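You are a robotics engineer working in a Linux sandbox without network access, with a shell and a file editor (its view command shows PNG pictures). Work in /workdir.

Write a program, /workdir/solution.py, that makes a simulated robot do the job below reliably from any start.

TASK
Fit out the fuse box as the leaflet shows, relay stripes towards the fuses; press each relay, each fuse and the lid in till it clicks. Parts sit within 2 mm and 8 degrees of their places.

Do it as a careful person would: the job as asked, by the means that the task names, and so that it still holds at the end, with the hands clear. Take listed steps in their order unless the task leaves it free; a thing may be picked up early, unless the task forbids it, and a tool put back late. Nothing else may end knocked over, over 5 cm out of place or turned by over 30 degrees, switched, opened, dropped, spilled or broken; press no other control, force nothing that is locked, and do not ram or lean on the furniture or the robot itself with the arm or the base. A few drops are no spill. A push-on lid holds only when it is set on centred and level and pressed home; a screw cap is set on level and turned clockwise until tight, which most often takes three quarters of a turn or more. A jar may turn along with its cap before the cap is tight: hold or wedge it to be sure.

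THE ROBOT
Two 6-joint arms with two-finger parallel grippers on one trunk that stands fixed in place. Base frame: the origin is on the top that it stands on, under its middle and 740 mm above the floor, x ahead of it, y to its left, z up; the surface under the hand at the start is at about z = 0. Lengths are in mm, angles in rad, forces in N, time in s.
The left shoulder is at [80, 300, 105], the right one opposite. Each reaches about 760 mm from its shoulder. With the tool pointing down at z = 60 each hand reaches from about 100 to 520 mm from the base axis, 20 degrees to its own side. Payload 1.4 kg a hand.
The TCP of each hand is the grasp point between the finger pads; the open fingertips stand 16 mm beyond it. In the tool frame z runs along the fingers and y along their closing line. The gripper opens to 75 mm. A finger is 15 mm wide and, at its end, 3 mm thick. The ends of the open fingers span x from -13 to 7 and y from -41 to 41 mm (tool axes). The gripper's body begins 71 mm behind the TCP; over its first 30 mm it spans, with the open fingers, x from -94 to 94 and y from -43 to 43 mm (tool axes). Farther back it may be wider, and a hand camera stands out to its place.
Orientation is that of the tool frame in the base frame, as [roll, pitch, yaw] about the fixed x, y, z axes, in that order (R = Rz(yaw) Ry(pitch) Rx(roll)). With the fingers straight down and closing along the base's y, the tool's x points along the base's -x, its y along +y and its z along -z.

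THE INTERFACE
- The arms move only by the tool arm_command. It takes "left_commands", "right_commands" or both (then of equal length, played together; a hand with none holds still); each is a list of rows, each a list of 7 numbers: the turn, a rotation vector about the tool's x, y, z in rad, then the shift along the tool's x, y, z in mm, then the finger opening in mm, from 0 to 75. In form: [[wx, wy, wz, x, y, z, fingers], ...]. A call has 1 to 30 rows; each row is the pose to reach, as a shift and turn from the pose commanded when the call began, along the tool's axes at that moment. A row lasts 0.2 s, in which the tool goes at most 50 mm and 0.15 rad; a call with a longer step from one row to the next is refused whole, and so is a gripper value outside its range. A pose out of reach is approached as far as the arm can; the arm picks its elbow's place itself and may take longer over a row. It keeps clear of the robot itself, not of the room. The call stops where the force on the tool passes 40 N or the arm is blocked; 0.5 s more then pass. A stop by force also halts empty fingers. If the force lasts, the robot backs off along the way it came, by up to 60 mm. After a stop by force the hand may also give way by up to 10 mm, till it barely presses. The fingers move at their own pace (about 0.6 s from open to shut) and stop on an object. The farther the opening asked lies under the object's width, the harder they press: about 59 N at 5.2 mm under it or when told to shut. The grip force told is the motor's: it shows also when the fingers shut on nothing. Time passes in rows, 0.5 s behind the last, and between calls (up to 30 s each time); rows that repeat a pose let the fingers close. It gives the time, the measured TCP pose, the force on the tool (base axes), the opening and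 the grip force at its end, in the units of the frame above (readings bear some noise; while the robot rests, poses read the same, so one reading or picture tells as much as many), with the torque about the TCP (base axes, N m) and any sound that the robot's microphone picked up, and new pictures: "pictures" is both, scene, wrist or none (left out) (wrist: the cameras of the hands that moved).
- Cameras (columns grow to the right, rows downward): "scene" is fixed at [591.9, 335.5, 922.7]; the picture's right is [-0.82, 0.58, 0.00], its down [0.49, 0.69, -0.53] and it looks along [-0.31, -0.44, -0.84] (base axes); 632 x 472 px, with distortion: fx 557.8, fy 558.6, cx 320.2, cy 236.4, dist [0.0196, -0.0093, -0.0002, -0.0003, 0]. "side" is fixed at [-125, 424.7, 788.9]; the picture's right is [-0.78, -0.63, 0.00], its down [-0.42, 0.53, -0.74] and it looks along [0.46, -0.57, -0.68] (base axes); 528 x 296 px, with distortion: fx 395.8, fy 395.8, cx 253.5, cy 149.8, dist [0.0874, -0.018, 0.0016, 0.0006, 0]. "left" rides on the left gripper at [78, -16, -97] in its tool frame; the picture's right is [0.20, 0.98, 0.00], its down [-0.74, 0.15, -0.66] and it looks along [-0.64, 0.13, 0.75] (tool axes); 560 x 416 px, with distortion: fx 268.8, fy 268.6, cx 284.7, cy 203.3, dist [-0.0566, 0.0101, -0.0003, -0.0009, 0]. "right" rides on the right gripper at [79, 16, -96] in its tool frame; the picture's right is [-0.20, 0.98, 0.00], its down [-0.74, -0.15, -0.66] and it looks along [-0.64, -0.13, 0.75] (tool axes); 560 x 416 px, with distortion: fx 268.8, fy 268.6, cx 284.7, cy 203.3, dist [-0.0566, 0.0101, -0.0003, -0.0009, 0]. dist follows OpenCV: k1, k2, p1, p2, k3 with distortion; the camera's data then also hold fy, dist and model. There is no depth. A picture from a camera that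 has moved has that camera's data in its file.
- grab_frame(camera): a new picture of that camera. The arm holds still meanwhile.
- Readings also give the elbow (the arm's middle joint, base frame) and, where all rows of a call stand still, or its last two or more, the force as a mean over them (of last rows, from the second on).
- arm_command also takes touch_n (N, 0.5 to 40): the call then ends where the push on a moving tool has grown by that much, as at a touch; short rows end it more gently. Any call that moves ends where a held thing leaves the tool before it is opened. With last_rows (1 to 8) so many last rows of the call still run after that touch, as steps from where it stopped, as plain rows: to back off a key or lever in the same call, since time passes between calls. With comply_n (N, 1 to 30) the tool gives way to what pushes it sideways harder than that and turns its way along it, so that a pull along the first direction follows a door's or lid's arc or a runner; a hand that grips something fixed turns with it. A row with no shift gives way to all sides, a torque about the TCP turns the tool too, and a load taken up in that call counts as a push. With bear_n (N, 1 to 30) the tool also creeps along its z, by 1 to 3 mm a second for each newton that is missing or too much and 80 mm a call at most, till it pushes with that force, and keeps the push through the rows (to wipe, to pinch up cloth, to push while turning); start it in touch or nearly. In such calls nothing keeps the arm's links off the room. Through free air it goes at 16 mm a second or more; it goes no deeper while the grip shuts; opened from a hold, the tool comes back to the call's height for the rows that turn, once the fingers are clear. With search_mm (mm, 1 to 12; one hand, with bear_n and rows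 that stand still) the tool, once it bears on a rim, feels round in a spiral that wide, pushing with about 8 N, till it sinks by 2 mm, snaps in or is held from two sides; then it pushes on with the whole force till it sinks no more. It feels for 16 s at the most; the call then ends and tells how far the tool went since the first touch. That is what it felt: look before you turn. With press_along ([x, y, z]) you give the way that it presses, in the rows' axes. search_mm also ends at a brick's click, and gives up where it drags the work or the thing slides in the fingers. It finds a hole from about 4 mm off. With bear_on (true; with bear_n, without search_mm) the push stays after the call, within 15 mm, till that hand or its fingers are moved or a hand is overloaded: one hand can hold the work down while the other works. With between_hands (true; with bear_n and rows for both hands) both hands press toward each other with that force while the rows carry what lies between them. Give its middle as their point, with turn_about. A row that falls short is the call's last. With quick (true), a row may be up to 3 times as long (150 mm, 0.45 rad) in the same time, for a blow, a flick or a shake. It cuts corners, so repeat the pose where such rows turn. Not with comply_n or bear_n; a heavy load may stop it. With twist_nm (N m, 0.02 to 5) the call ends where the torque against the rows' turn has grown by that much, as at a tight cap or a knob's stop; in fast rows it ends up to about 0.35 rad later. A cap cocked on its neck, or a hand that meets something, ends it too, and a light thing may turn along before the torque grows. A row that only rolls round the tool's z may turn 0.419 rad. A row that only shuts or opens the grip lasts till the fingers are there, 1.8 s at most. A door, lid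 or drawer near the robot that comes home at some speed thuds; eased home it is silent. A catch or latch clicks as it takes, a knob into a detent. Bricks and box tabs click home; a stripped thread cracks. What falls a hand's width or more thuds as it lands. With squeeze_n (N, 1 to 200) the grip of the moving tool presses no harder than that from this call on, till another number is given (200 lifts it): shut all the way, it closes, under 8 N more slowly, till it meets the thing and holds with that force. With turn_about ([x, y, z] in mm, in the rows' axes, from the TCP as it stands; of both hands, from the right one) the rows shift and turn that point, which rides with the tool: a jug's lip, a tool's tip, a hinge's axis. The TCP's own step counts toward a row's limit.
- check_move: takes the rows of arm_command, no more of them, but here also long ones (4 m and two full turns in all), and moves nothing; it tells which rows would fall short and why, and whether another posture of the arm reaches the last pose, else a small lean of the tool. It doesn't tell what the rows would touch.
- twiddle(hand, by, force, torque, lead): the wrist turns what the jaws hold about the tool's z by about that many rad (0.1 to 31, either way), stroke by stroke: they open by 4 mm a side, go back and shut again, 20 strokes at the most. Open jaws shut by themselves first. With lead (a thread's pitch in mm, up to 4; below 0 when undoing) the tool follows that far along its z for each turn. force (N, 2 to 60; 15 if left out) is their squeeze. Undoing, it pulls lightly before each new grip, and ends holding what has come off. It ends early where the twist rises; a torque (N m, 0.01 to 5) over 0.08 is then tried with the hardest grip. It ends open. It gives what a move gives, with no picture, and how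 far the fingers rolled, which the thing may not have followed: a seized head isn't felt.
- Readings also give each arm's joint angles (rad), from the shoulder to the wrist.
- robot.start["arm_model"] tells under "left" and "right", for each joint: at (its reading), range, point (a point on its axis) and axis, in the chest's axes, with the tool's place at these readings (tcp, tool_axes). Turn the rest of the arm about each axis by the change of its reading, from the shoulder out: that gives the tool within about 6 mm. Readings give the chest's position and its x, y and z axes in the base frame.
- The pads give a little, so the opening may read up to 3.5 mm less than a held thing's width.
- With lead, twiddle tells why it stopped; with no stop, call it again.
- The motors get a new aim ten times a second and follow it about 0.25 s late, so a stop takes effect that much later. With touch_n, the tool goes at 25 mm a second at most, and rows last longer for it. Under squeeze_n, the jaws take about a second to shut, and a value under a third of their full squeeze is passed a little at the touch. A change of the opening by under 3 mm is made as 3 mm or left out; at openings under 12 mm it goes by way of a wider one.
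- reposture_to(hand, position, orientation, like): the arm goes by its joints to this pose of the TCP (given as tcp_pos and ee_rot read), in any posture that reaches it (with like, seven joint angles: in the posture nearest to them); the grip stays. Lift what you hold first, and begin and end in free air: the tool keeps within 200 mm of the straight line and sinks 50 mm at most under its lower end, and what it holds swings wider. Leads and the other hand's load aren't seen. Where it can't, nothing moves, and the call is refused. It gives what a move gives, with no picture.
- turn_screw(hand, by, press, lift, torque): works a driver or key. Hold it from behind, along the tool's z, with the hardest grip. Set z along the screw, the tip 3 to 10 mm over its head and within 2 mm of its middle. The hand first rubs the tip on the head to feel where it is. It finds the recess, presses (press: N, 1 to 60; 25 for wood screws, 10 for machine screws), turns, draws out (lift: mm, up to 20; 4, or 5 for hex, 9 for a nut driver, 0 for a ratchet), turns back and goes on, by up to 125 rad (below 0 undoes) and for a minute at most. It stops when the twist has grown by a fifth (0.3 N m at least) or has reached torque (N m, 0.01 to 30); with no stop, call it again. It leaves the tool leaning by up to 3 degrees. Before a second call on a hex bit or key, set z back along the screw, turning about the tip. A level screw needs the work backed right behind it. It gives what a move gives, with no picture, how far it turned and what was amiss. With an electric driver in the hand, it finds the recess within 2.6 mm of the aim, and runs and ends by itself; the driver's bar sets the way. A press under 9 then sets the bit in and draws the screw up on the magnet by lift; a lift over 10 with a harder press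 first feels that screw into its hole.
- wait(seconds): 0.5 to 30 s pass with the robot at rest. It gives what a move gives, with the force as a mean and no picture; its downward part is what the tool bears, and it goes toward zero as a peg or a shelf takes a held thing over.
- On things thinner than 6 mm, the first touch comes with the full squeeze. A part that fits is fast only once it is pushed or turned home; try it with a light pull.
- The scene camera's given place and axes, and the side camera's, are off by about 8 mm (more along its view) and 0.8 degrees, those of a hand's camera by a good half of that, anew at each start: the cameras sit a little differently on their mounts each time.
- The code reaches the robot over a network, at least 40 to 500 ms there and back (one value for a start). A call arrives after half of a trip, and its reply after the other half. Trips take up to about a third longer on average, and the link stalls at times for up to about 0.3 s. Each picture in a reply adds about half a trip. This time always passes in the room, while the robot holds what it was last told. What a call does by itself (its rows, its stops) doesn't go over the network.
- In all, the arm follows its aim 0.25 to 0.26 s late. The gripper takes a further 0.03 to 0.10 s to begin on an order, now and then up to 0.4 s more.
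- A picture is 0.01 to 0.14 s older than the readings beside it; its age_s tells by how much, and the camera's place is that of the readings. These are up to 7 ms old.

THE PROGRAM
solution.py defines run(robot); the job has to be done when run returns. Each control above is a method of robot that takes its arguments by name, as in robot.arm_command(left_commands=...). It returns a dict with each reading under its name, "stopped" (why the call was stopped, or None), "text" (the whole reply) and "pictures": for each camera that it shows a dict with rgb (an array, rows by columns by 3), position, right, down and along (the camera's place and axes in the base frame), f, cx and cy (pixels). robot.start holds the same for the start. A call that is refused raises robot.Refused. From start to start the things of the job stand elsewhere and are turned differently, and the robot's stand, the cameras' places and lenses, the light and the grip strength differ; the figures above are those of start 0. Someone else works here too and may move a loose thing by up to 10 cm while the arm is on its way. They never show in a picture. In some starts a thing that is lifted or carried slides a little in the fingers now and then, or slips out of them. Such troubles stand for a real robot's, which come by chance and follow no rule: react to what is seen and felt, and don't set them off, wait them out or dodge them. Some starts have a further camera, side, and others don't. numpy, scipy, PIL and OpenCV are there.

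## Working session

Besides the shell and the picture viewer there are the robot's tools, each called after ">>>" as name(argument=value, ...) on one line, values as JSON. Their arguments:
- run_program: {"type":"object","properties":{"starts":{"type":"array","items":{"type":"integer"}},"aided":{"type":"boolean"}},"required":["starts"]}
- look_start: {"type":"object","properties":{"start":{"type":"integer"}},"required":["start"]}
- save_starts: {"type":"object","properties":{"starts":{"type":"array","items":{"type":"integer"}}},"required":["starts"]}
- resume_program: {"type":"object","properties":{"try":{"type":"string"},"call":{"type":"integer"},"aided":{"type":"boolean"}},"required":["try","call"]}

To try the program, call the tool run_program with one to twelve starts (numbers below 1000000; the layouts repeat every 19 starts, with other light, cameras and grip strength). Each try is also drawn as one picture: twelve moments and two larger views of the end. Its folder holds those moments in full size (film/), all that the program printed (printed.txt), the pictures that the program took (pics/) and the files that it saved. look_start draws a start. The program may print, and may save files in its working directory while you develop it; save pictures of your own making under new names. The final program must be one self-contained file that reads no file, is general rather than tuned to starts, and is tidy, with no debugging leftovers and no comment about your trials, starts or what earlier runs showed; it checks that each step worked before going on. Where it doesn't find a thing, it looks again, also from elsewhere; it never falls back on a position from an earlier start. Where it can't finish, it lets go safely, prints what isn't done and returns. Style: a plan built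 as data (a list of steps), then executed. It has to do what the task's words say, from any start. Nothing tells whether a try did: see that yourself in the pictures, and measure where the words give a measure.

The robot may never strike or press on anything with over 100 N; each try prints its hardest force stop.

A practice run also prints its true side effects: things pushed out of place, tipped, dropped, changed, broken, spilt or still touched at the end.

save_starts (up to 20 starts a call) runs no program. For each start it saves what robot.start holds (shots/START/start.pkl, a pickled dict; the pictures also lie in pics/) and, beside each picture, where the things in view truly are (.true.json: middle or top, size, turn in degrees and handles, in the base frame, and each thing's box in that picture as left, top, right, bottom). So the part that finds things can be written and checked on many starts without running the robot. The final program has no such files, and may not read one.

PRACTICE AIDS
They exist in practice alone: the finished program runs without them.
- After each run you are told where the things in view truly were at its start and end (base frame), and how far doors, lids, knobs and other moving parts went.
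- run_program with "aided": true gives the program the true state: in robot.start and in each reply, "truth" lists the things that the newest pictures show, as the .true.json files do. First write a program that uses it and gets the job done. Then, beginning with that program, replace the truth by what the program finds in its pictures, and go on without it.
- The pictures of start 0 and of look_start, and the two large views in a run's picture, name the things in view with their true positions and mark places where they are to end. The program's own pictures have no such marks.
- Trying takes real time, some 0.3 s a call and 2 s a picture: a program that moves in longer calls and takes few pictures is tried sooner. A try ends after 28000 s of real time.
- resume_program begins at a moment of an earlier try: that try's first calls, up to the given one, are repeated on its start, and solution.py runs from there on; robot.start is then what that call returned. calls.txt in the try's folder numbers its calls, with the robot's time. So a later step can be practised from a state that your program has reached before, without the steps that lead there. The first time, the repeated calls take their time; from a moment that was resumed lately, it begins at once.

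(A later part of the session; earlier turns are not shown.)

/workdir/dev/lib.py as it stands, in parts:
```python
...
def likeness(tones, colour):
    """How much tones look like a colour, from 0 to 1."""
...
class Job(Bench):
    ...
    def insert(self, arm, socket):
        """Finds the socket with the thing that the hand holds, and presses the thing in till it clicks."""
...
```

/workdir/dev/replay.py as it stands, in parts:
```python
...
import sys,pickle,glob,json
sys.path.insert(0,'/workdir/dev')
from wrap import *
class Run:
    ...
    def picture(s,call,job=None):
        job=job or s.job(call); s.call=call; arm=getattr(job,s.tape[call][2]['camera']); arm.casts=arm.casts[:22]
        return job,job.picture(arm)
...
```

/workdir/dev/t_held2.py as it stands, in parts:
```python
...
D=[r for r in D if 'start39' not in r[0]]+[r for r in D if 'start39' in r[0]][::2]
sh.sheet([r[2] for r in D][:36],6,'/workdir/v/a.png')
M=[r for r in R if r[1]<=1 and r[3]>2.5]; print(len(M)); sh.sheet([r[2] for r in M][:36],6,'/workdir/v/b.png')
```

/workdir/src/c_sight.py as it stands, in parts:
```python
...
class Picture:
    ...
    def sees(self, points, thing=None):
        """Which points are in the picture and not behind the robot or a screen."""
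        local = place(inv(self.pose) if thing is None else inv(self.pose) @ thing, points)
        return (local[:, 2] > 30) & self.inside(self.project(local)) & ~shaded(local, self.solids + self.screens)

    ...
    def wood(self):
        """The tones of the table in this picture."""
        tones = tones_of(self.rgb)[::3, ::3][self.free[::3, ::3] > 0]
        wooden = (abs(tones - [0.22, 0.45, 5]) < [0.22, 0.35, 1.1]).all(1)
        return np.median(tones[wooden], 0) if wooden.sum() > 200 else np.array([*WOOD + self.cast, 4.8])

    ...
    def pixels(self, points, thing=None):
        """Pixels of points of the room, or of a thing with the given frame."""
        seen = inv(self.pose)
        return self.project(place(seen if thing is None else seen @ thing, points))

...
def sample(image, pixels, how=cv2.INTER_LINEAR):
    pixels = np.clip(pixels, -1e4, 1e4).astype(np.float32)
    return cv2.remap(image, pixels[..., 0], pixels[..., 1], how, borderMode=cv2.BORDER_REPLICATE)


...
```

```bash
cd /workdir; cat src/i_bench.py; grep -n "orange" runs/039_start112/log.txt | head -60
```

```text
# ------------------------------------------------------- knowing the table

PARK = np.array([-0.5, -0.25, 1.25, 1.35, 1.57, 0])
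LOOKS = {"right": [(310, -110), (330, -430), (490, -150), (120, -90)],
         "left": [(330, 110), (120, 110), (280, 350), (510, 300), (510, 90)]}
BLIND_SPOT = block(ROOM, [-200, 410, 0], [110, 900, 200])  # beside the left arm
UNSEEN = [block(ROOM, [170, -800, 0], [800, 800, 72]), block(ROOM, [0, -200, 0], [800, 200, 52])]


def within(T, x, y, low, high):
    """Which places lie in a rectangle that is given in the frame T."""
    local = place(inv(T), np.stack([x, y, 0 * x], -1))[..., :2]
    return ((local > low) & (local < high)).all(-1)


class Bench(Rig):
    """The robot and what it knows of the things on its table."""

    def __init__(self, robot):
        super().__init__(robot)
        self.boxes, self.views = [], []  # the places that the box has had, and all views of its print
        self.holder = self.leaflet = self.lid = None
        self.parts = []  # the loose ones
        self.lost = []  # those that weren't seen again, and may yet be there
        self.seated = []  # with their frames on the box
        self.surveyed = False
        self.upset = False  # whether there has been trouble in this step, so that a part may have fallen
        self.fallen = False  # whether one has, and hasn't been looked for yet

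    @property
    def box(self):
        return self.boxes[-1]

    @property
    def edge(self):
        """How far to the left the table is this job's; other things stand beyond."""
        return 520 if self.holder is None else max(self.holder[1, 3] + 340, 450)

    def blocks(self, without=()):
        blocks = [ROBOT[0], BLIND_SPOT, block(ROOM, [-200, self.edge, 0], [900, 1200, 160]),
                  block(ROOM, [300, self.edge + 80, 0], [900, 1200, 300])]
        if not self.surveyed and "unknown" not in without:
            blocks += UNSEEN
        if self.leaflet is not None:
            blocks.append(block(self.leaflet @ turn(1, rad(20)), [-3, -216, -70], [200, 216, 286]))
        elif "unknown" not in without:
            blocks.append(block(shift(465) @ turn(1, rad(20)), [0, -900, -50], [300, 900, 900]))
        return blocks + self.stands() + self.loose(without)

    def stands(self):
        """The blocks of the holder, and of the box with what is in it."""
        blocks = [] if self.holder is None else [block(self.holder, [-HOLDER[0], -HOLDER[1], 0], HOLDER)]
        if self.boxes:
            blocks += [block(self.box, [-x, -y, -BOX_HEIGHT], [x, y, z]) for x, y, z in ((135, 60, 0), (150, 68, -43))]
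            blocks += [block(self.box, [-150, -15, -BOX_HEIGHT], [0, 15, -8])]
            for part in self.seated:
                blocks += [(self.box @ T, half) for T, half in part.blocks()[:1 + (part.kind == "lid")]]
        return blocks

    def loose(self, without):
        """The blocks of the loose things."""
        things = [thing for thing in self.parts + [self.lid] if thing is not None and thing not in without]
        return [each for thing in things for each in thing.blocks()]

    def floor(self, x, y, lid=False):
        """The height at which a loose part, or the lid, would rest; NaN where none is to be looked for."""
        heights = np.zeros_like(x)
        if self.holder is not None:
            heights[within(self.holder, x, y, -np.array(HOLDER[:2]), HOLDER[:2])] = HOLDER[2]
        heights[within(self.box, x, y, [-158, -68], [150, 68])] = np.nan
        heights[within(self.box, x, y, [-130, -55], [130, 55])] = BOX_HEIGHT if self.upset else np.nan
        for part in self.seated:
            half = SHAPES[part.kind].half[:2] + 7
            heights[within(self.box @ part.T, x, y, -half, half)] = np.nan
        if self.leaflet is not None:
            heights[within(self.leaflet, x, y, [-8, -218], [400, 218])] = np.nan
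        if self.lid is not None and not lid:
            heights[within(self.lid.T, x, y, [-66, -141], [66, 141])] = np.nan
        heights[(x < 104) & (abs(y) > 192) | (np.hypot(x, y) < 66) | (y > self.edge - 50)] = np.nan
        heights[(np.hypot(x - 60, abs(y) - 300) > 660) | (y < -570) & (not lid)] = np.nan
        return heights

    def park(self, arm):
        if abs(arm.q - PARK).max() > 0.08:
            self.travel(arm, arm.links(PARK)[-1], 25)

    def usable(self, picture, box):
        """Which points of the print neither the robot nor a part hides."""
        bodies = [(box @ T, half) for part in self.seated for T, half in part.blocks()[:1]]
        bodies += [(arm.tool @ T, half) for arm in self.arms if arm.load is not None
                   for T, half in arm.load.blocks()[:1 + (arm.load.kind != "lid")]]
        return copy.copy(picture).screen(bodies, 0.6).sees(PRINT_POINTS, box)

    def view_box(self, arm, picture, play):
        """Learns from a picture where the box is and how the arm errs; tells whether it showed the print."""
        count = 0
        if self.boxes:
            box, count, sharpness = seek_print(picture, self.box, self.usable(picture, self.box), play)
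        if not count or count < max(0.6 * self.usable(picture, box).sum(), 60):
            box, count, sharpness = find_box(picture, functools.partial(self.usable, picture))
        if not count:
            return False
        if not self.boxes or np.linalg.norm(place(box - self.box, PRINT_POINTS), axis=1).max() > play:
            self.boxes.append(planar(*box[:2, 3], yaw_of(box), BOX_HEIGHT))
        self.views.append(dict(arm=arm.name, q=arm.q, lag=arm.lag, seen=inv(picture.pose) @ box,
                               place=len(self.boxes) - 1, weight=view_weight(arm.tool, box, sharpness)))
        self.boxes = calibrate(self.arms, self.boxes, self.views)
        return True

    def find_box(self, arm):
        """Looks for the box where it was, then all over the table; gives the picture that shows it."""
        places = [self.box[:2, 3]] * 2 if self.boxes else []
        postures = []
        for x, y in places + LOOKS["right"] + LOOKS["left"][:2] + [(230, -230), (400, -20)]:
            try:
                self.face(arm, (x, y, 30), (260, 300), 35, postures[:1] if len(places) and len(postures) == 1 else ())
            except Trouble:
                continue
            postures.append(arm.q)
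            picture = self.picture(arm)
            if self.view_box(arm, picture, 8 if self.surveyed else 64):
                return picture
        raise Trouble("the box is not to be seen")

    def calibrate(self, arm):
        """Views the print of the box from postures that differ as much as they can; gives the pictures."""
        if not self.boxes:
            self.find_box(arm)
        pictures, good = [], 0
        while good < 7:
            if len(pictures) == 12:
                raise Trouble("too few views of the box")
            self.face(arm, self.box[:3, 3], (200, 260), 45 if good < 2 else 35, [picture.q for picture in pictures])
            pictures.append(self.picture(arm))
            good += self.view_box(arm, pictures[-1], 64 if good < 3 else 24)
        return pictures

    def look_around(self, arm, pictures):
        """Adds to the pictures what the arm can see of the table; the left one keeps to its side."""
        chart, fresh = Chart(*TABLE, 10), pictures
        x, y = chart.x, chart.y
        reach = (np.hypot(x - 80, y - 200) < 550) & (y < 440) | (np.hypot(x - 220, y + 290) < 250)
        bare = (x > 25) & (np.hypot(x, y) > 75) & ((x > 115) | (abs(y) < 190))
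        blind = np.float32(reach & bare & ((y > 0) | (arm is self.right)))
        blind *= np.random.default_rng(self.routes).uniform(0.7, 1, x.shape)
        self.park(self.other(arm))
        for _ in range(14):
            for _, _, worth in chart.views(fresh, 10):
                blind *= ramp(cv2.erode(worth, np.ones((3, 3))), 0.25, 0.06)
            wants, fresh = blur(blind, 4) * (blind > 0.3), []
            if wants.max() < 0.03:
                break
            target = np.array([x.flat[wants.argmax()], y.flat[wants.argmax()], 0])
            try:
                self.face(arm, target, (250, 300, 350), 25)
                fresh.append(self.picture(arm))
            except Trouble:
                blind[np.hypot(x - target[0], y - target[1]) < 45] = 0
            blind[np.hypot(x - target[0], y - target[1]) < 25] = 0
            pictures += fresh

    def survey(self):
        """Calibrates both arms on the box and finds all things."""
        self.boxes, self.views, pictures = [], [], []
        for arm in self.arms:
            self.fit_camera(arm)
        for arm in (self.right, self.left):
            self.park(self.other(arm))
            pictures += self.calibrate(arm)
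        for arm in self.arms:
            self.look_around(arm, pictures)
        for picture in pictures:
            picture.pose = picture.arm.links(picture.q)[-1] @ picture.arm.mount
        misses = [gap(arm.links(view["q"])[-1] @ arm.mount @ view["seen"], self.boxes[view["place"]])[0]
                  for arm in self.arms for view in self.views if view["arm"] == arm.name]
        if np.sort(misses)[-2] > 4:
            raise Trouble("the views of the box disagree")
        self.take_stock(pictures)

    def fit_camera(self, arm):
        """Finds how the camera sits on the hand."""
        self.grip(arm, OPEN)
        fits = [fit_mount([self.picture(arm)], MOUNTS[arm.name], OPEN)]
        for x, y in LOOKS[arm.name]:
            if fits[-1][1] > 0.55:
                break
            self.park(self.other(arm))
            self.face(arm, (x, y, 0), (300, 340), 35)
            fits.append(fit_mount([self.picture(arm)], MOUNTS[arm.name], OPEN))
        arm.mount = max(fits, key=lambda fit: fit[1])[0]

    def look_again(self):
        """Finds all things anew, from other places than before."""
        self.surveyed, pictures = False, []
        for arm in self.arms:
            self.look_around(arm, pictures)
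        self.surveyed = True
        self.take_stock(pictures + [self.find_box(self.right)])
        self.fallen = False

    def take_stock(self, pictures):
        """Finds the things in pictures of the whole table."""
        self.leaflet, self.holder, self.lid, self.parts = find_leaflet(pictures), find_holder(pictures), None, []
        if not any(part.kind == "lid" for part in self.seated):
            self.lid = find_lid(pictures, self.floor)
        wanted = self.wanted()
        for part in self.loose_parts(pictures, Chart(*TABLE, 2)):
            if wanted[part.colour] > 0 or part.fit > 0.55:
                wanted[part.colour] -= 1
                self.parts.append(part)
        self.surveyed = True

    def wanted(self):
        """How many parts of each colour aren't in the box yet."""
        return collections.Counter(FUSES + RELAYS) - collections.Counter(part.colour for part in self.seated)

    def loose_parts(self, pictures, chart):
        """The parts that the pictures show on a chart, the surest first."""
        found, kept = find_parts(pictures, chart, self.floor, list(self.wanted()), self.upset), []
        for part in sorted(found, key=lambda each: -each.fit):
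            if part.sunk:
                slots = place(self.holder, [(x, y, HOLDER[2]) for x, y, _, _ in SLOTS[part.kind]])
                if np.linalg.norm(slots - part.T[:3, 3], axis=1).min() > 8:
                    continue
            if part.fit > 0.3 and not any(map(part.near, kept)):
                kept.append(part)
        return kept

    def inspect(self, part):
        """Looks closely at a part and its neighbours; gives the part as it is found, or None."""
        postures = []
        for arm in (self.left, self.left, self.right):
            try:
                self.park(self.other(arm))
                self.face(arm, part.middle, (170, 200, 240), 20, postures if arm is self.left else ())
            except Trouble:
                continue
            postures.append(arm.q)
            found = self.loose_parts([self.picture(arm).screen(self.stands(), -1.5)], Chart(part.middle, 140, 2))
            found = [new for new in found if new.fit > 0.45 or len(postures) > 1 and new.agrees(part)]
            self.parts = found + [old for old in self.parts if not any(map(old.near, found))]
            alike = [new for new in found if new.colour == part.colour]
            same = [new for new in alike if new.near(part)]
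            if same:
                return same[0]
            if alike and len(postures) > 1:
                break
        self.parts = [old for old in self.parts if old is not part]
        self.lost.append(part)
        return None

    def inspect_lid(self):
        """Looks closely at the lid where it was; failing that, all over the table."""
        arm, postures = self.right, []
        for look in range(4):
            if self.lid is None or look == 2:
                self.look_again()
            if self.lid is None:
                break
            try:
                self.face(arm, self.lid.middle, (200, 240), 20, postures[-1:])
            except Trouble:
                continue
            postures.append(arm.q)
            picture = self.picture(arm)
            guesses = [lid.T[:3, 3] for lid in (self.lid, find_lid([picture], self.floor)) if lid is not None]
            fits = [locate(picture, "lid", "black", near, ["sunk"]) for near in guesses]
            T, share = max(fits, key=lambda fit: fit[1])
            if share > 0.45:
                self.lid = Thing("black", T)
                return
        raise Trouble("the lid is not to be seen")

    def pick_out(self, colour):
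        """A loose part that has just been seen from close by: one that lies on the box, else one of this colour."""
        def ease(part):
            scores = [grip.score + 3 * grip.ready for grip in choose_grips(self, part, self.arms)]
            return max(scores, default=-9) + 10 * min(part.fit, 0.6)

        for search in range(3):
            if search or self.fallen:
                self.upset = self.upset or search > 1
                self.look_again()
            for _ in range(5):
                own = ([part for part in self.parts if part.middle[2] > BOX_HEIGHT]
                       or [part for part in self.parts if part.colour == colour])
                part = self.inspect(max(own, key=ease)) if own else None
                if part is not None:
                    return part
        raise Trouble(f"no {colour} {KINDS[colour]} is to be seen")
621: 587 1134.9  === STEP 10 fuse 6, orange
622: 587 1134.9  fit orange 6
623: 587 1134.9    fetch orange
624: 587 1134.9      pick_out orange
625: 587 1134.9        inspect <orange [323.9 211.2  31. ] z[-0. -0.  1.] fit0.49>
679: 655 1250.7        inspect <orange [323.  211.5  31. ] z[ 0. -0.  1.] fit0.46>
684: 664 1276.3          -> <orange [324.2 212.4  31. ] z[ 0. -0.  1.] fit0.40>
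685: 664 1276.3        -> <orange [324.2 212.4  31. ] z[ 0. -0.  1.] fit0.40>
687: 666 1278.3      pick <orange [324.2 212.4  31. ] z[ 0. -0.  1.] fit0.40> <grip left w29 o43 ready0 s4.9>
689: 669 1282.9        follow moved [-0.  0. -0.  0.  0.  0.] <orange [324.2 212.4  31. ] z[ 0. -0.  1.] fit0.40> true orange fuse [324. 212.  24.]
690: 669 1282.9        TROUBLE the orange fuse is no longer where it was
692: 669 1282.9  fit orange 6
693: 669 1282.9    fetch orange
694: 669 1282.9      pick_out orange
695: 669 1282.9        inspect <orange [324.2 212.4  31. ] z[ 0. -0.  1.] fit0.40>
786: 803 1548.1        TROUBLE no orange fuse is to be seen
788: 803 1548.1  fit orange 6
789: 803 1548.1    fetch orange
790: 803 1548.1      pick_out orange
873: 922 1777.5        TROUBLE no orange fuse is to be seen
875: 922 1777.5  fit orange 6
876: 922 1777.5    fetch orange
877: 922 1777.5      pick_out orange
963:1042 1999.5        TROUBLE no orange fuse is to be seen
965:1042 1999.5  fit orange 6
966:1042 1999.5    fetch orange
967:1042 1999.5      pick_out orange
1054:1159 2235.0        TROUBLE no orange fuse is to be seen
```

```bash
cd /workdir; cat src/j_job.py
```

```text
# ---------------------------------------------------------------- the work

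PRESSES = (9, 15, 20, 24, 28, 32)  # N, one after the other till the thing clicks
HOVER = 48.0  # from where the hand works to where it comes and goes
BESIDE = np.array([2.2, 2.2])  # where a thing is sure to miss its socket
PECKS = 10  # at a socket
TRIES = 6  # for each step


def between_pads(thing, T, width):
    """The frame T of a thing on the tool, as the closing pads square and centre it."""
    axis = abs(T[1, :3]).argmax()
    lean = np.cross(T[:3, axis] * np.sign(T[1, axis]), [0, 1, 0])
    middle = spot(T, SHAPES[thing.kind].middle)
    T = shift(*middle) @ frame([*lean, 0, 0, 0]) @ shift(*-middle) @ T
    return shift(y=-spot(T, [0, 0, (BODY[thing.kind][2] - width / 2) * (axis == 2)])[1]) @ T


class Search:
    """Where a socket lies from where it is seen, as odds that each miss changes."""

    def __init__(self, kind):
        self.places = np.stack(np.meshgrid(*[np.arange(-3.5, 3.51, 0.1)] * 2), -1)
        squares = (self.places ** 2).sum(-1)
        self.odds = np.exp(-squares / 0.5) + 0.04 * np.exp(-squares / 3.5)
        self.play = np.array(PLAYS[kind])
        self.strays = [np.zeros(2)] * 2  # of the hand, from its aims

    def catches(self, at):
        """For each place of the socket, how likely the thing goes in when it comes down at a point."""
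        return ramp(abs(self.places - at) - self.play, 0.3, -0.3).prod(-1)

    def missed(self, aim, at):
        self.odds *= 1 - 0.9 * self.catches(at)
        self.strays.append(at - aim)

    def best(self):
        """The aim that promises most."""
        chances = cv2.filter2D(self.odds, -1, blur(self.catches(0), 2), borderType=cv2.BORDER_CONSTANT)
        return self.places.reshape(-1, 2)[chances.argmax()] - np.clip(np.mean(self.strays[-5:], 0), -1.5, 1.5)


class Job(Bench):
    """The steps of the plan and the moves that they are made of."""

    lid_rest = None  # the frame from which the lid was taken

    def holds(self, arm):
        """Whether the fingers are shut on something."""
        return arm.jaws == 0 and arm.opening > 4

    def shut(self, arm, thing, T, width):
        """Shuts the fingers on a thing whose frame in the room is T."""
        self.grip(arm, 0)
        tall = BODY[thing.kind][2]
        if width == tall + PINS[thing.kind] and arm.opening < tall + 2:  # a finger has passed over the pins
            width = tall
        if not -3.5 < arm.opening - width < 2:
            missed = arm.opening
            self.grip(arm, min(width + 12, OPEN))
            raise Trouble(f"the fingers shut to {missed:.0f} mm on the {thing}")
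        arm.load = Thing(thing.colour, between_pads(thing, inv(arm.tool) @ T, width))

    def check_load(self, arm, picture=None):
        """Makes sure that the hand still holds its thing, and sees where it sits between the fingers."""
        if not self.holds(arm):
            raise Trouble(f"the {arm.load} has left the fingers")
        picture = picture or self.picture(arm)
        T, share = locate_held(picture, arm.load, arm.tool)
        if share > 0.35:
            arm.load.T = T
            if not arm.load.striped:
                arm.load.read_stripe(picture, arm.tool @ T)
        return share

    def follow(self, arm, thing):
        """Looks again at a thing that the hand hovers over, if enough of it can be seen from there."""
        picture = self.picture(arm).screen(self.stands() + self.loose((thing, self.lid)), -1.5)
        shape = SHAPES[thing.kind]
        shown, shares = picture.sees(shape.rim, thing.T), shape.outline(picture, thing.T)[2]
        if shares @ shown < 0.4 * shares.sum():
            return
        x, y, yaw = grid(*[np.arange(-7.5, 7.6, 1.25)] * 2, rad(np.arange(-6, 7, 3)))
        frames = planar(thing.middle[0] + x, thing.middle[1] + y, yaw) @ shift(*-thing.middle[:2]) @ thing.T
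        scores = outline_scores(picture, thing.kind, thing.colour, frames, shown) - 0.008 * np.hypot(x, y)
        T, share = fit_resting(picture, thing.kind, thing.colour, frames[scores.argmax()])
        if share < 0.15 and not self.upset:  # when this recurs, it is a glare that hides the thing
            raise Trouble(f"the {thing} is no longer where it was")
        if share > 0.42:
            thing.T = T

    def reach_for(self, thing, grip):
        """Brings the fingers down to a resting thing."""
        arm = grip.arm
        self.park(self.other(arm))
        self.grip(arm, grip.opening)
        self.travel(arm, arm.over(thing.T @ grip.frame, HOVER))
        self.follow(arm, thing)
        tips = lowest(thing.T @ grip.frame, finger_pair(grip.opening))
        top = thing.middle[2] + (abs(thing.T[2, :3]) * SHAPES[thing.kind].half).sum()
        over = shift(z=max(top + 6, 26) - tips)
        self.ease(arm, over @ thing.T @ grip.frame)
        if grip.score < 4:
            self.follow(arm, thing)
            self.ease(arm, over @ thing.T @ grip.frame)
        goal = thing.T @ grip.frame
        stop = self.ease(arm, shift(z=-0.5) @ goal, 7)
        if stop or arm.tool[2, 3] > goal[2, 3] + 4.5:
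            raise Trouble(f"the fingers met something above the {thing}")

    def nudge(self, part, grip):
        """Pushes a part out into the open with the shut fingers."""
        arm = grip.arm
        self.reach_for(part, grip)
        start = shift(z=-4) @ part.T @ grip.frame  # so that they brush the table
        if not (self.line(arm, start, 6) or self.line(arm, shift(*(NUDGE + STANDOFF) * grip.way) @ start, 6)):
            self.line(arm, shift(*NUDGE * grip.way) @ start, 6)
            part.T = shift(*NUDGE * grip.way) @ part.T
        self.rise(arm, 50)

    def sound(self, lid, grip):
        """Feels with the fingertips how high the lid lies, as it may have come off its board."""
        arm, goal = grip.arm, lid.T @ grip.frame
        self.grip(arm, grip.opening)
        self.travel(arm, arm.over(goal, HOVER))
        self.ease(arm, shift(z=-14) @ goal, 5)
        lid.T = shift(z=arm.tool[2, 3] - goal[2, 3] + 1.5) @ lid.T
        self.rise(arm, 50)

    def pick(self, thing, grip):
        """Takes a resting thing and lifts it."""
        arm = grip.arm
        self.reach_for(thing, grip)
        self.shut(arm, thing, thing.T, grip.width)
        self.parts = [part for part in self.parts if part is not thing]
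        self.lid = None if thing is self.lid else self.lid
        self.rise(arm, 55)
        self.check_load(arm)

    def lay_down(self, arm):
        """Lays the part that the hand holds on a free place of the table, or the lid where it was."""
        self.park(self.other(arm))
        thing = arm.load
        bed = self.lid_rest @ inv(thing.T) if thing.kind == "lid" else choose_bed(self, arm)
        self.travel(arm, arm.over(bed, HOVER), then=bed)
        self.line(arm, bed, 9)
        T = arm.tool @ thing.T
        self.grip(arm, min(arm.opening + 16, OPEN))
        arm.load = None
        if thing.kind == "lid":
            self.lid = Thing(thing.colour, self.lid_rest)
        else:
            ground = planar(*spot(T, SHAPES[thing.kind].middle)[:2], math.atan2(-T[1, 2], -T[0, 2]))
            self.parts.append(Thing(thing.colour, ground @ rests(thing.kind)["flat"]))
        self.rise(arm, 50)

    def fetch(self, colour):
        """Gets a part into the left hand, held so that the right hand can take it by its head."""
        for moves in range(7):
            part = self.pick_out(colour)
            grips = choose_grips(self, part, self.arms)
            least = min(2, grips[0].score - 2) if grips else 0
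            grip = self.first_possible(part, [grip for grip in grips if grip.ready and grip.score > least] + grips)
            if grip is None or grip.score < 1.5 and moves < 2:
                grip = self.first_possible(part, choose_nudges(self, part)) or grip
            if grip is None:
                part, grip = self.in_the_way(part)
            if grip.way is not None:
                self.nudge(part, grip)
                continue
            self.pick(part, grip)
            if grip.ready and part.colour == colour:
                return
            self.lay_down(grip.arm)
        raise Trouble(f"the {colour} {KINDS[colour]} doesn't come to lie handily")

    def first_possible(self, part, grips):
        """The first of the grips on a part to which the robot finds a way, or None."""
        failures = 0
        for grip in grips:
            arm, goal = grip.arm, part.T @ grip.frame
            if barred_room(arm, arm.joints(shift(z=[0, HOVER]) @ goal)).min() > 0 and failures < 15:
                try:
                    self.park(self.other(arm))
                    self.grip(arm, grip.opening)
                    self.way_to(arm, arm.over(goal, HOVER), then=goal)
                    return grip
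                except Trouble:
                    failures += 1
        return None

    def in_the_way(self, part):
        """A neighbour that keeps the fingers from a part, and a grip on it."""
        for other in sorted(self.parts, key=lambda each: np.linalg.norm(each.middle - part.middle))[1:3]:
            if other.near(part, 70):
                other = self.inspect(other)
                grip = self.first_possible(other, choose_grips(self, other, self.arms)) if other else None
                if grip is not None:
                    return other, grip
        raise Trouble(f"the fingers can't get at the {part}")

    def offer(self, socket):
        """Brings the hands together; gives the right one's grip and the part's frame as that hand sees it."""
        left, right = self.arms
        part = left.load
        for tries in range(5):
            closing = int(abs(part.T[1, 0]) > 0.7)
            grip = head_grip(right, part.kind, self.box @ socket, closing)
            self.grip(right, BODY[part.kind][closing] + 15)
            holds = [part.T] + [part.T @ turn(2, math.pi)] * (part.kind == "fuse")
            meetings = [(*choose_meeting(self, (inv(T), grip)), T) for T in holds]
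            meeting, ease, part.T = max(meetings, key=lambda each: min(each[1], 0.3) - each[0][2, 3] / 1500)
            if ease < 0.15 - 0.03 * tries:
                self.routes += 1
                continue
            self.travel(left, meeting @ inv(part.T))
            self.check_load(left)
            if gap(left.tool @ part.T, meeting)[1] > rad(45):
                continue
            self.travel(right, left.tool @ part.T @ grip @ shift(z=-55))
            self.line(right, left.tool @ part.T @ grip @ shift(z=-32))
            picture = self.picture(right)
            T, share = locate_offered(picture, part, left.tool @ part.T)
            if share < 0.4:
                T = left.tool @ part.T
            seen = find_stripe(picture, T) if part.kind == "relay" else T
            if seen is not None and gap(seen, T)[1] < rad(45):
                return grip, seen
            self.line(right, right.tool @ shift(z=-35))
            self.park(right)
            if seen is None:
                raise Trouble("the relay's stripe can't be made out")
            part.T, part.striped = part.T @ turn(2, yaw_of(inv(T) @ seen)), True
        raise Trouble("no place for the hands to meet")

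    def hand_over(self, socket):
        """Passes the part from the left hand to the right one."""
        left, right = self.arms
        part, width = left.load, left.opening
        grip, T = self.offer(socket)
        stop = self.ease(right, T @ grip, 8)
        miss = right.tool[:3, 3] - (T @ grip)[:3, 3]
        if not stop and 2.5 < np.linalg.norm(miss) < 8:
            stop = self.ease(right, shift(*-0.7 * miss) @ T @ grip, 8)
        if stop or gap(right.tool, T @ grip)[0] > 4 or not self.holds(left):
            raise Trouble("the right hand didn't get round the part")
        self.shut(right, part, T, BODY[part.kind][abs(grip[:3, 1]).argmax()])
        left.load, right.load.striped = None, True
        self.grip(left, width + 14)
        self.line(left, left.tool @ shift(z=-50))
        self.park(left)
        self.check_load(right)

    def sight(self, arm, socket):
        """The frame at which the held thing would touch its socket, as the hand's camera sees it now, or None."""
        picture = self.picture(arm)
        self.check_load(arm, picture)
        if arm.load.kind == "lid":  # it dims the print, and needs no fine aim
            return self.box @ socket @ shift(z=STROKE["lid"])
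        usable = self.usable(picture, self.box)
        box, count, _ = track_print(picture, self.box, usable, (5, 3, 1.5), np.r_[rad([0.4] * 3), [2] * 3])
        return box @ socket @ shift(z=STROKE[arm.load.kind]) if count > max(30, 0.45 * usable.sum()) else None

    def hover(self, arm, socket):
        """Brings the thing close over its socket; gives what sight does."""
        for _ in range(3):
            self.travel(arm, arm.over(self.box @ socket @ inv(arm.load.T), STROKE[arm.load.kind] + HOVER))
            mouth = self.sight(arm, socket)
            if mouth is not None:
                self.ease(arm, mouth @ shift(z=8 + DROOP[arm.load.kind]) @ inv(arm.load.T))
                mouth = self.sight(arm, socket)
            if mouth is not None:
                return mouth
            self.rise(arm, 45)
            self.find_box(arm)
        raise Trouble("the socket can't be made out")

    def peck(self, arm, mouth, at):
        """Sets the thing down lightly at a point of the socket's mouth, the first joint's play taken up to one side."""
        def rows(heights):
            return arm.joints(mouth @ shift(*at, np.add(heights, DROOP[arm.load.kind])) @ inv(arm.load.T))

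        aside = rows([2, 3.5, 3.5])
        aside[1:, 0] -= 6 * PLAY
        sinking = np.r_[3, 3, np.linspace(2.5, 0.2, 14)]
        if self.send(arm, aside) or self.send(arm, rows(sinking), 14, rows([-1, -2.5, -4, -5])):
            raise Trouble("the hand met something at the socket")

    def height(self, arm, mouth):
        return (inv(mouth) @ arm.tool @ arm.load.T)[2, 3]

    def feel(self, arm, socket):
        """As sight, while the thing stands on the box: that tells how far from the camera it is."""
        mouth = self.sight(arm, socket)
        if mouth is None:
            raise Trouble("the box is no longer where it was")
        ray = spot(arm.tool @ arm.load.T, SHAPES[arm.load.kind].middle) - (arm.tool @ arm.mount)[:3, 3]
        ray = mouth[:3, 2] if arm.load.kind == "lid" else ray
        return shift(*ray * self.height(arm, mouth) / (ray @ mouth[:3, 2])) @ mouth

    def first_touch(self, arm, socket, mouth):
        """Sets a part down beside its socket; gives what feel does."""
        for _ in range(3):
            self.peck(arm, mouth, BESIDE)
            stands, mouth = self.height(arm, mouth) > -2.5, self.feel(arm, socket)
            if stands:
                break
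        return mouth

    def insert(self, arm, socket):
        """Finds the socket with the thing that the hand holds, and presses the thing in till it clicks."""
        thing, self.clicked = arm.load, False
        for _ in range(2):
            search, mouth = Search(thing.kind), self.hover(arm, socket)
            if thing.kind != "lid":
                mouth = self.first_touch(arm, socket, mouth)
            for _ in range(PECKS):
                aim = search.best()
                self.peck(arm, mouth, aim)
                if self.press(arm, mouth):
                    break
                mouth = self.feel(arm, socket)
                search.missed(aim, (inv(mouth) @ arm.tool @ thing.T)[:2, 3])
            for _ in range(2):
                if not self.clicked and self.height(arm, mouth) < -5:  # it is jammed, and a fresh grip frees it
                    self.grip(arm, arm.opening + 8)
                    self.grip(arm, 0)
                    self.press(arm, mouth)
            if self.clicked:
                return
            self.rise(arm, 45)
        raise Trouble(f"the {thing} doesn't go in")

    def bear(self, arm, mouth, force):
        """Keeps the thing upright where it is, and bears down on it with a force."""
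        thing = arm.load
        T = mouth @ shift(*(inv(mouth) @ arm.tool @ thing.T)[:3, 3]) @ inv(thing.T)
        start, goal = self.aimed(arm), arm.pressing(T, spot(thing.T, [0, 0, -5]), force)
        way = np.linspace(start, np.clip(goal, JOINT_LOW, JOINT_HIGH), 4 + int(abs(goal - start).max() / 0.1))[1:]
        return self.send(arm, np.vstack([way, np.tile(way[-1], (4, 1))]), 7)

    def press(self, arm, mouth):
        """Presses ever harder till the thing clicks, if it sinks in at all, and lets up; tells whether it sank in."""
        for force in PRESSES:
            stop = self.bear(arm, mouth, force)
            sunk = self.clicked or self.height(arm, mouth) < -1.3 - 0.08 * force
            if stop or self.clicked or not sunk or not self.holds(arm):
                break
        self.bear(arm, mouth, 2)
        if self.clicked:
            self.bear(arm, mouth, 0)
        return sunk

    def let_go(self, arm, socket):
        """Leaves the hand's thing in its socket, and makes sure that it doesn't pop out again."""
        thing = Thing(arm.load.colour, socket)
        self.seated.append(thing)
        self.grip(arm, arm.opening + 10)
        arm.load = None
        self.rise(arm, 45)
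        if not self.clicked:
            self.seated.remove(thing)
            self.fallen = True
            raise Trouble(f"the {thing} has come loose again")

    def fit(self, colour, number):
        """Puts a relay or a fuse into the socket with this number."""
        socket = SOCKETS[KINDS[colour]][number - 1]
        if any(part.T is socket for part in self.seated):
            return
        self.fetch(colour)
        self.hand_over(socket)
        self.insert(self.right, socket)
        self.let_go(self.right, socket)

    def close(self):
        """Presses the lid onto the box."""
        arm = self.right
        if any(part.kind == "lid" for part in self.seated):
            return
        self.park(self.left)
        self.grip(arm, OPEN)
        self.find_box(arm)
        self.inspect_lid()
        grip, socket = lid_grip(self, self.lid)
        if self.upset:
            self.sound(self.lid, grip)
        self.lid_rest = self.lid.T
        self.pick(self.lid, grip)
        self.insert(arm, socket)
        self.let_go(arm, socket)

    def withdraw(self):
        """Takes the hands out of the way, empty."""
        self.recover()
        for arm in self.arms:
            self.park(arm)

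    def recover(self):
        """After trouble: gets the hands free and empty."""
        for arm in self.arms:
            if arm.load is not None and not self.holds(arm):
                arm.load, self.fallen = None, True
        for arm in (self.right, self.left):
            if self.room_at(arm)(arm.q) < 15:
                near = self.room_at(arm, alone=True)(arm.q) > 15
                if near:
                    self.line(arm, arm.tool @ shift(z=-45))
                else:
                    self.rise(arm, 45)
        for arm in self.arms:
            if arm.load is not None:
                self.lay_down(arm)


PLAN = ([("find the things", Job.survey, ())]
        + [(f"relay {k}, {colour}", Job.fit, (colour, k)) for k, colour in enumerate(RELAYS, 1)]
        + [(f"fuse {k}, {colour}", Job.fit, (colour, k)) for k, colour in enumerate(FUSES, 1)]
        + [("lid", Job.close, ()), ("hands clear", Job.withdraw, ())])


def attempt(job, name, step, arguments):
    """Does a step, trying again after trouble; tells whether it got done."""
    for tries in range(TRIES):
        job.upset = tries > 0
        try:
            if job.upset:
                job.recover()
            step(job, *arguments)
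            return True
        except (Trouble, ValueError, RuntimeError, cv2.error) as trouble:  # a fit to a poor picture may break down
            print(f"{name}: {trouble}")
    return False


def run(robot):
    job = Job(robot)
    for done, (name, step, arguments) in enumerate(PLAN):
        if not attempt(job, name, step, arguments):
            attempt(job, "letting go", Job.withdraw, ())
            print("Not done:", "; ".join(name for name, _, _ in PLAN[done:-1]))
            return
    print("All relays, all fuses and the lid have clicked home.")
```

```bash
cd /workdir; cat dev/t_onbox.py | head -40; cat dev/t_parts.py; cat > dev/t_or.py <<'EOF'
import sys; sys.path.insert(0,'/workdir/dev')
from replay import *
r=Run(sys.argv[1]); P=np.array(eval(sys.argv[2]),float); lo,hi=int(sys.argv[3]),int(sys.argv[4])
tiles=[]
for c in r.pics:
    if not lo<=c<=hi: continue
    job,p=r.picture(c)
    if not p.sees(P[None]).all(): continue
    d=np.linalg.norm(p.pose[:3,3]-P)
    if d>420: continue
    u,v=p.pixels(P[None])[0]; h=int(268*30/d)
    im=cv2.getRectSubPix(p.rgb,(2*h,2*h),(float(u),float(v))); im=cv2.resize(im,(160,160),interpolation=cv2.INTER_CUBIC)
    lk=cv2.resize(cv2.getRectSubPix(likeness(p.tones,sys.argv[5]).astype(np.float32),(2*h,2*h),(float(u),float(v))),(160,160))
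    cv2.putText(im,f"{c} {p.arm.name[0]} {d:.0f}",(2,12),0,0.45,(0,0,255),1)
    tiles.append(np.vstack([im,np.dstack([lk*255]*3).astype(np.uint8)]))
    print(c,p.arm.name,round(d),'cast',p.cast.round(2),'wood',p.wood.round(2),'tone',sample(p.tones,np.array([[[u,v]]]))[0,0].round(2))
while len(tiles)%8: tiles.append(tiles[0]*0)
cv2.imwrite('/workdir/v/a.png',np.vstack([np.hstack(tiles[i:i+8]) for i in range(0,len(tiles),8)])[...,::-1])
EOF
python3 dev/t_or.py 039_start112 "(324,212,33)" 587 803 orange
```

```text
import sys; sys.path.insert(0,'/workdir/dev')
from replay import *
CASES=[('035_start43',(243,-115,64),'white'),('035_start60',(336,-9,69),'white'),('035_start66',(414,-72,64),'grey'),('035_start46',(297,-95,54),'green'),('035_start49',(334,22,19),'white'),('035_start42',(462,78,17),'red')]
def sets(name):
    out=[]
    for f in sorted(glob.glob('/workdir/runs/'+name+'/d/*loose.pkl')):
        d=pickle.load(open(f,'rb'))
        if len(d[0])>1: out.append((int(f.split('/')[-1][:4]),d[0]))
    return out
if __name__=='__main__':
  rows=[]
  for name,at,colour in CASES:
    S=sets(name); print(name,[(c,len(p)) for c,p in S]); c,pics=S[-1]
    V=best_views(pics,np.array(at,float))[:4]
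    ims=[cv2.resize(cv2.getRectSubPix(p.rgb,(130,110),tuple(map(float,p.pixels([at])[0]))),None,fx=2,fy=2,interpolation=cv2.INTER_CUBIC) for p in V]
    ims+=[0*ims[0]]*(4-len(ims))
    ch=Chart(at,(130,110),1); L=ch.merge(pics,at[2]+9,lambda t:t[...,2])[...,0]
    ims.append(np.dstack([np.clip(160+L*100,0,255)]*3).astype(np.uint8)); rows.append(np.hstack(ims))
  cv2.imwrite('v/a.png',np.vstack(rows)[...,::-1])
"""t_parts.py runs [multi|single] : part finding against the truth"""
import sys,pickle,glob,time; sys.path.insert(0,'/workdir/dev')
from lib import *
import lib,wrap,sh
from multiprocessing import Pool
np.set_printoptions(precision=2,suppress=True,linewidth=200)
def state(fn):
    d,n=fn.rsplit('/',1); S=sorted(glob.glob(d+'/*state*')); b=[s for s in S if s.rsplit('/',1)[1]<n[:4]+'z']
    return pickle.load(open(b[-1] if b else S[0],'rb'))[2] if S else None
def crop(p,C,text,T=None,k=None):
    if T is not None: im=wrap.draw(p,k,T,100,2); c=p.pixels([[0,0,8]],T)[0]; a,b=(p.pixels([[0,0,8],[0,0,-14]],T)); cv2.line(im,(100,100),tuple((100+2*(b-a)).astype(int)),(255,255,0),1)
    else: im=cv2.resize(cv2.getRectSubPix(p.rgb,(100,100),tuple(map(float,p.pixels([C])[0]))),None,fx=2,fy=2,interpolation=cv2.INTER_CUBIC)
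    cv2.putText(im,text,(2,12),0,.42,(255,0,0),1); return im[...,::-1]
def one(fn):
    pics,corner,found,holder,box,truth=pickle.load(open(fn,'rb'))
    if (len(pics)>1)!=(sys.argv[2]=='multi'): return []
    job=state(fn)
    if job is None: return []
    job.upset=False; job.holder=holder
    chart=Chart(*TABLE,2) if len(pics)>1 else Chart(corner+139,140,2)
    c0=time.process_time(); parts=job.loose_parts(pics,chart); out=[]; least=0.3 if len(pics)>1 else 0.45
    tag=fn.split('/')[-3][-2:]+' '+fn.split('/')[-1][:4]; used=set()
    if len(pics)>1:
        t0=[x for x in sorted(glob.glob(fn.rsplit('/',1)[0]+'/*loose*'))]
        tp=open(fn.rsplit('/',2)[0]+'/tape.pkl','rb'); N=int(fn.split('/')[-1][:4]); T={}
        try:
            while True:
                n,_,_,r=pickle.load(tp)
                if n>N: break
                for t in r.get('truth') or []:
                    key=next((k for k in T if k[0]==t['name'] and np.linalg.norm(np.array(T[k]['centre'])-t['centre'])<15),(t['name'],n,len(T))); T[key]=t; t['n']=n
        except EOFError: pass
        truth=[t for t in T.values() if t['n']>N-70]
    for t in truth or []:
        c,k=(t['name'].split()+[''])[:2]
        if k not in('fuse','relay') or t['name'].count(' ')>1 or t['centre'][2]>35: continue
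        C=np.array(t['centre'],float)
        m=[p for p in parts if p.colour==c and np.hypot(*(spot(p.T,[0,0,(BODY[k][2]-PINS[k])/2])-C)[:2])<(6 if len(pics)==1 else 16) and (abs(p.T[2,2])>.5)==(C[2]>20) and p.fit>least]
        used|={id(p) for p in m}
        if len(pics)==1 and np.abs(C[:2]-corner-140).max()>(14 if len(sys.argv)>3 else 100): continue
        V=best_views(pics,C)
        if not V: 
            if len(pics)>1: out.append(('unseen',tag+' '+t['name']+str(C),None))
            continue
        if m: out.append(('ok',m[0].fit,None)); continue
        T,s=locate(V[0],k,c,np.r_[C[:2],20*(C[2]>20)],('flat','sunk')[:1+(C[2]>20)])
        out.append(('miss',tag+' '+t['name']+str(C),crop(V[0],C,'%s %s %.2f'%(tag,c,s),T,k)))
    for p in parts:
        if id(p) not in used and p.fit>least and best_views(pics,p.middle):
            out.append(('false',tag+' %s %.2f'%(p.colour,p.fit)+str(p.middle),crop(best_views(pics,p.middle)[0],0,'%s F %s %.2f'%(tag,p.colour,p.fit),p.T,p.kind)))
    out.append(('cpu',time.process_time()-c0,None))
    return out
if __name__=='__main__':
    fs=sorted(sum([glob.glob(f'/workdir/runs/{r}*/d/*loose*') for r in sys.argv[1].split(',')],[]))
    R=sum(Pool(2).map(one,fs,1),[])
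    print(collections.Counter(r[0] for r in R),'fit pct',np.percentile([r[1] for r in R if r[0]=='ok'],[5,25,50]),'cpu',np.mean([r[1] for r in R if r[0]=='cpu']))
    for r in R:
        if r[0]=='unseen': print(r[1])
    for k,o in (('miss','a'),('false','b')):
        ims=[r[2] for r in R if r[0]==k]
        if ims: sh.sheet(ims[::1+len(ims)//33][:32],8,f'/workdir/v/{o}.png')
592 left 169 cast [0.  0.1] wood [0.2 0.4 5.3] tone [0.1 0.1 0.2]
596 left 237 cast [0.  0.1] wood [0.2 0.4 5.2] tone [0.1 0.2 0.2]
602 right 201 cast [0. 0.] wood [0.2 0.4 5.3] tone [0.1 0.2 0.2]
607 left 274 cast [0.  0.1] wood [0.2 0.4 5.1] tone [0.  0.1 0.5]
612 left 227 cast [0.  0.1] wood [0.2 0.4 5.2] tone [0.2 0.4 0. ]
622 left 246 cast [0.  0.1] wood [0.1 0.4 5.3] tone [0.  0.1 0.2]
624 left 291 cast [0.  0.1] wood [0.2 0.4 5. ] tone [0.3 0.6 0.1]
660 left 237 cast [0.  0.1] wood [0.2 0.4 5.2] tone [0.1 0.2 0.2]
664 left 239 cast [0.  0.1] wood [0.2 0.4 5.2] tone [0.1 0.2 0.2]
669 left 137 cast [0.  0.1] wood [0.1 0.4 5.2] tone [0.2 0.3 0.1]
672 left 237 cast [0.  0.1] wood [0.2 0.4 5.2] tone [0.1 0.1 0.2]
676 left 238 cast [0.  0.1] wood [0.2 0.4 5.2] tone [0.1 0.2 0.2]
682 right 173 cast [0. 0.] wood [0.2 0.4 5.3] tone [0.  0.1 0.2]
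690 left 228 cast [0.  0.1] wood [0.1 0.3 5.3] tone [0.2 0.3 0.1]
699 left 213 cast [0.  0.1] wood [0.1 0.4 5.3] tone [0.1 0.1 0.1]
705 left 276 cast [0.  0.1] wood [0.2 0.4 5. ] tone [0.  0.1 0.6]
708 left 298 cast [0.  0.1] wood [0.1 0.3 5.3] tone [ 0.2  0.5 -0.1]
735 right 352 cast [0. 0.] wood [0.2 0.4 5.1] tone [ 0.6  1.3 -0.8]
752 left 237 cast [0.  0.1] wood [0.2 0.4 5.2] tone [0.1 0.1 0.2]
754 left 267 cast [0.  0.1] wood [0.2 0.4 4.9] tone [0.1 0.1 0.6]
756 left 315 cast [0.  0.1] wood [0.2 0.4 5.1] tone [0.2 0.3 0.2]
763 left 315 cast [0.  0.1] wood [0.2 0.4 4.9] tone [0.2 0.5 0.4]
765 left 276 cast [0.  0.1] wood [0.1 0.3 5.3] tone [ 0.5  1.  -0.8]
769 left 268 cast [0.  0.1] wood [0.2 0.4 5. ] tone [0.1 0.3 0.4]
795 right 345 cast [0. 0.] wood [0.2 0.3 5.3] tone [0.2 0.4 0. ]
```

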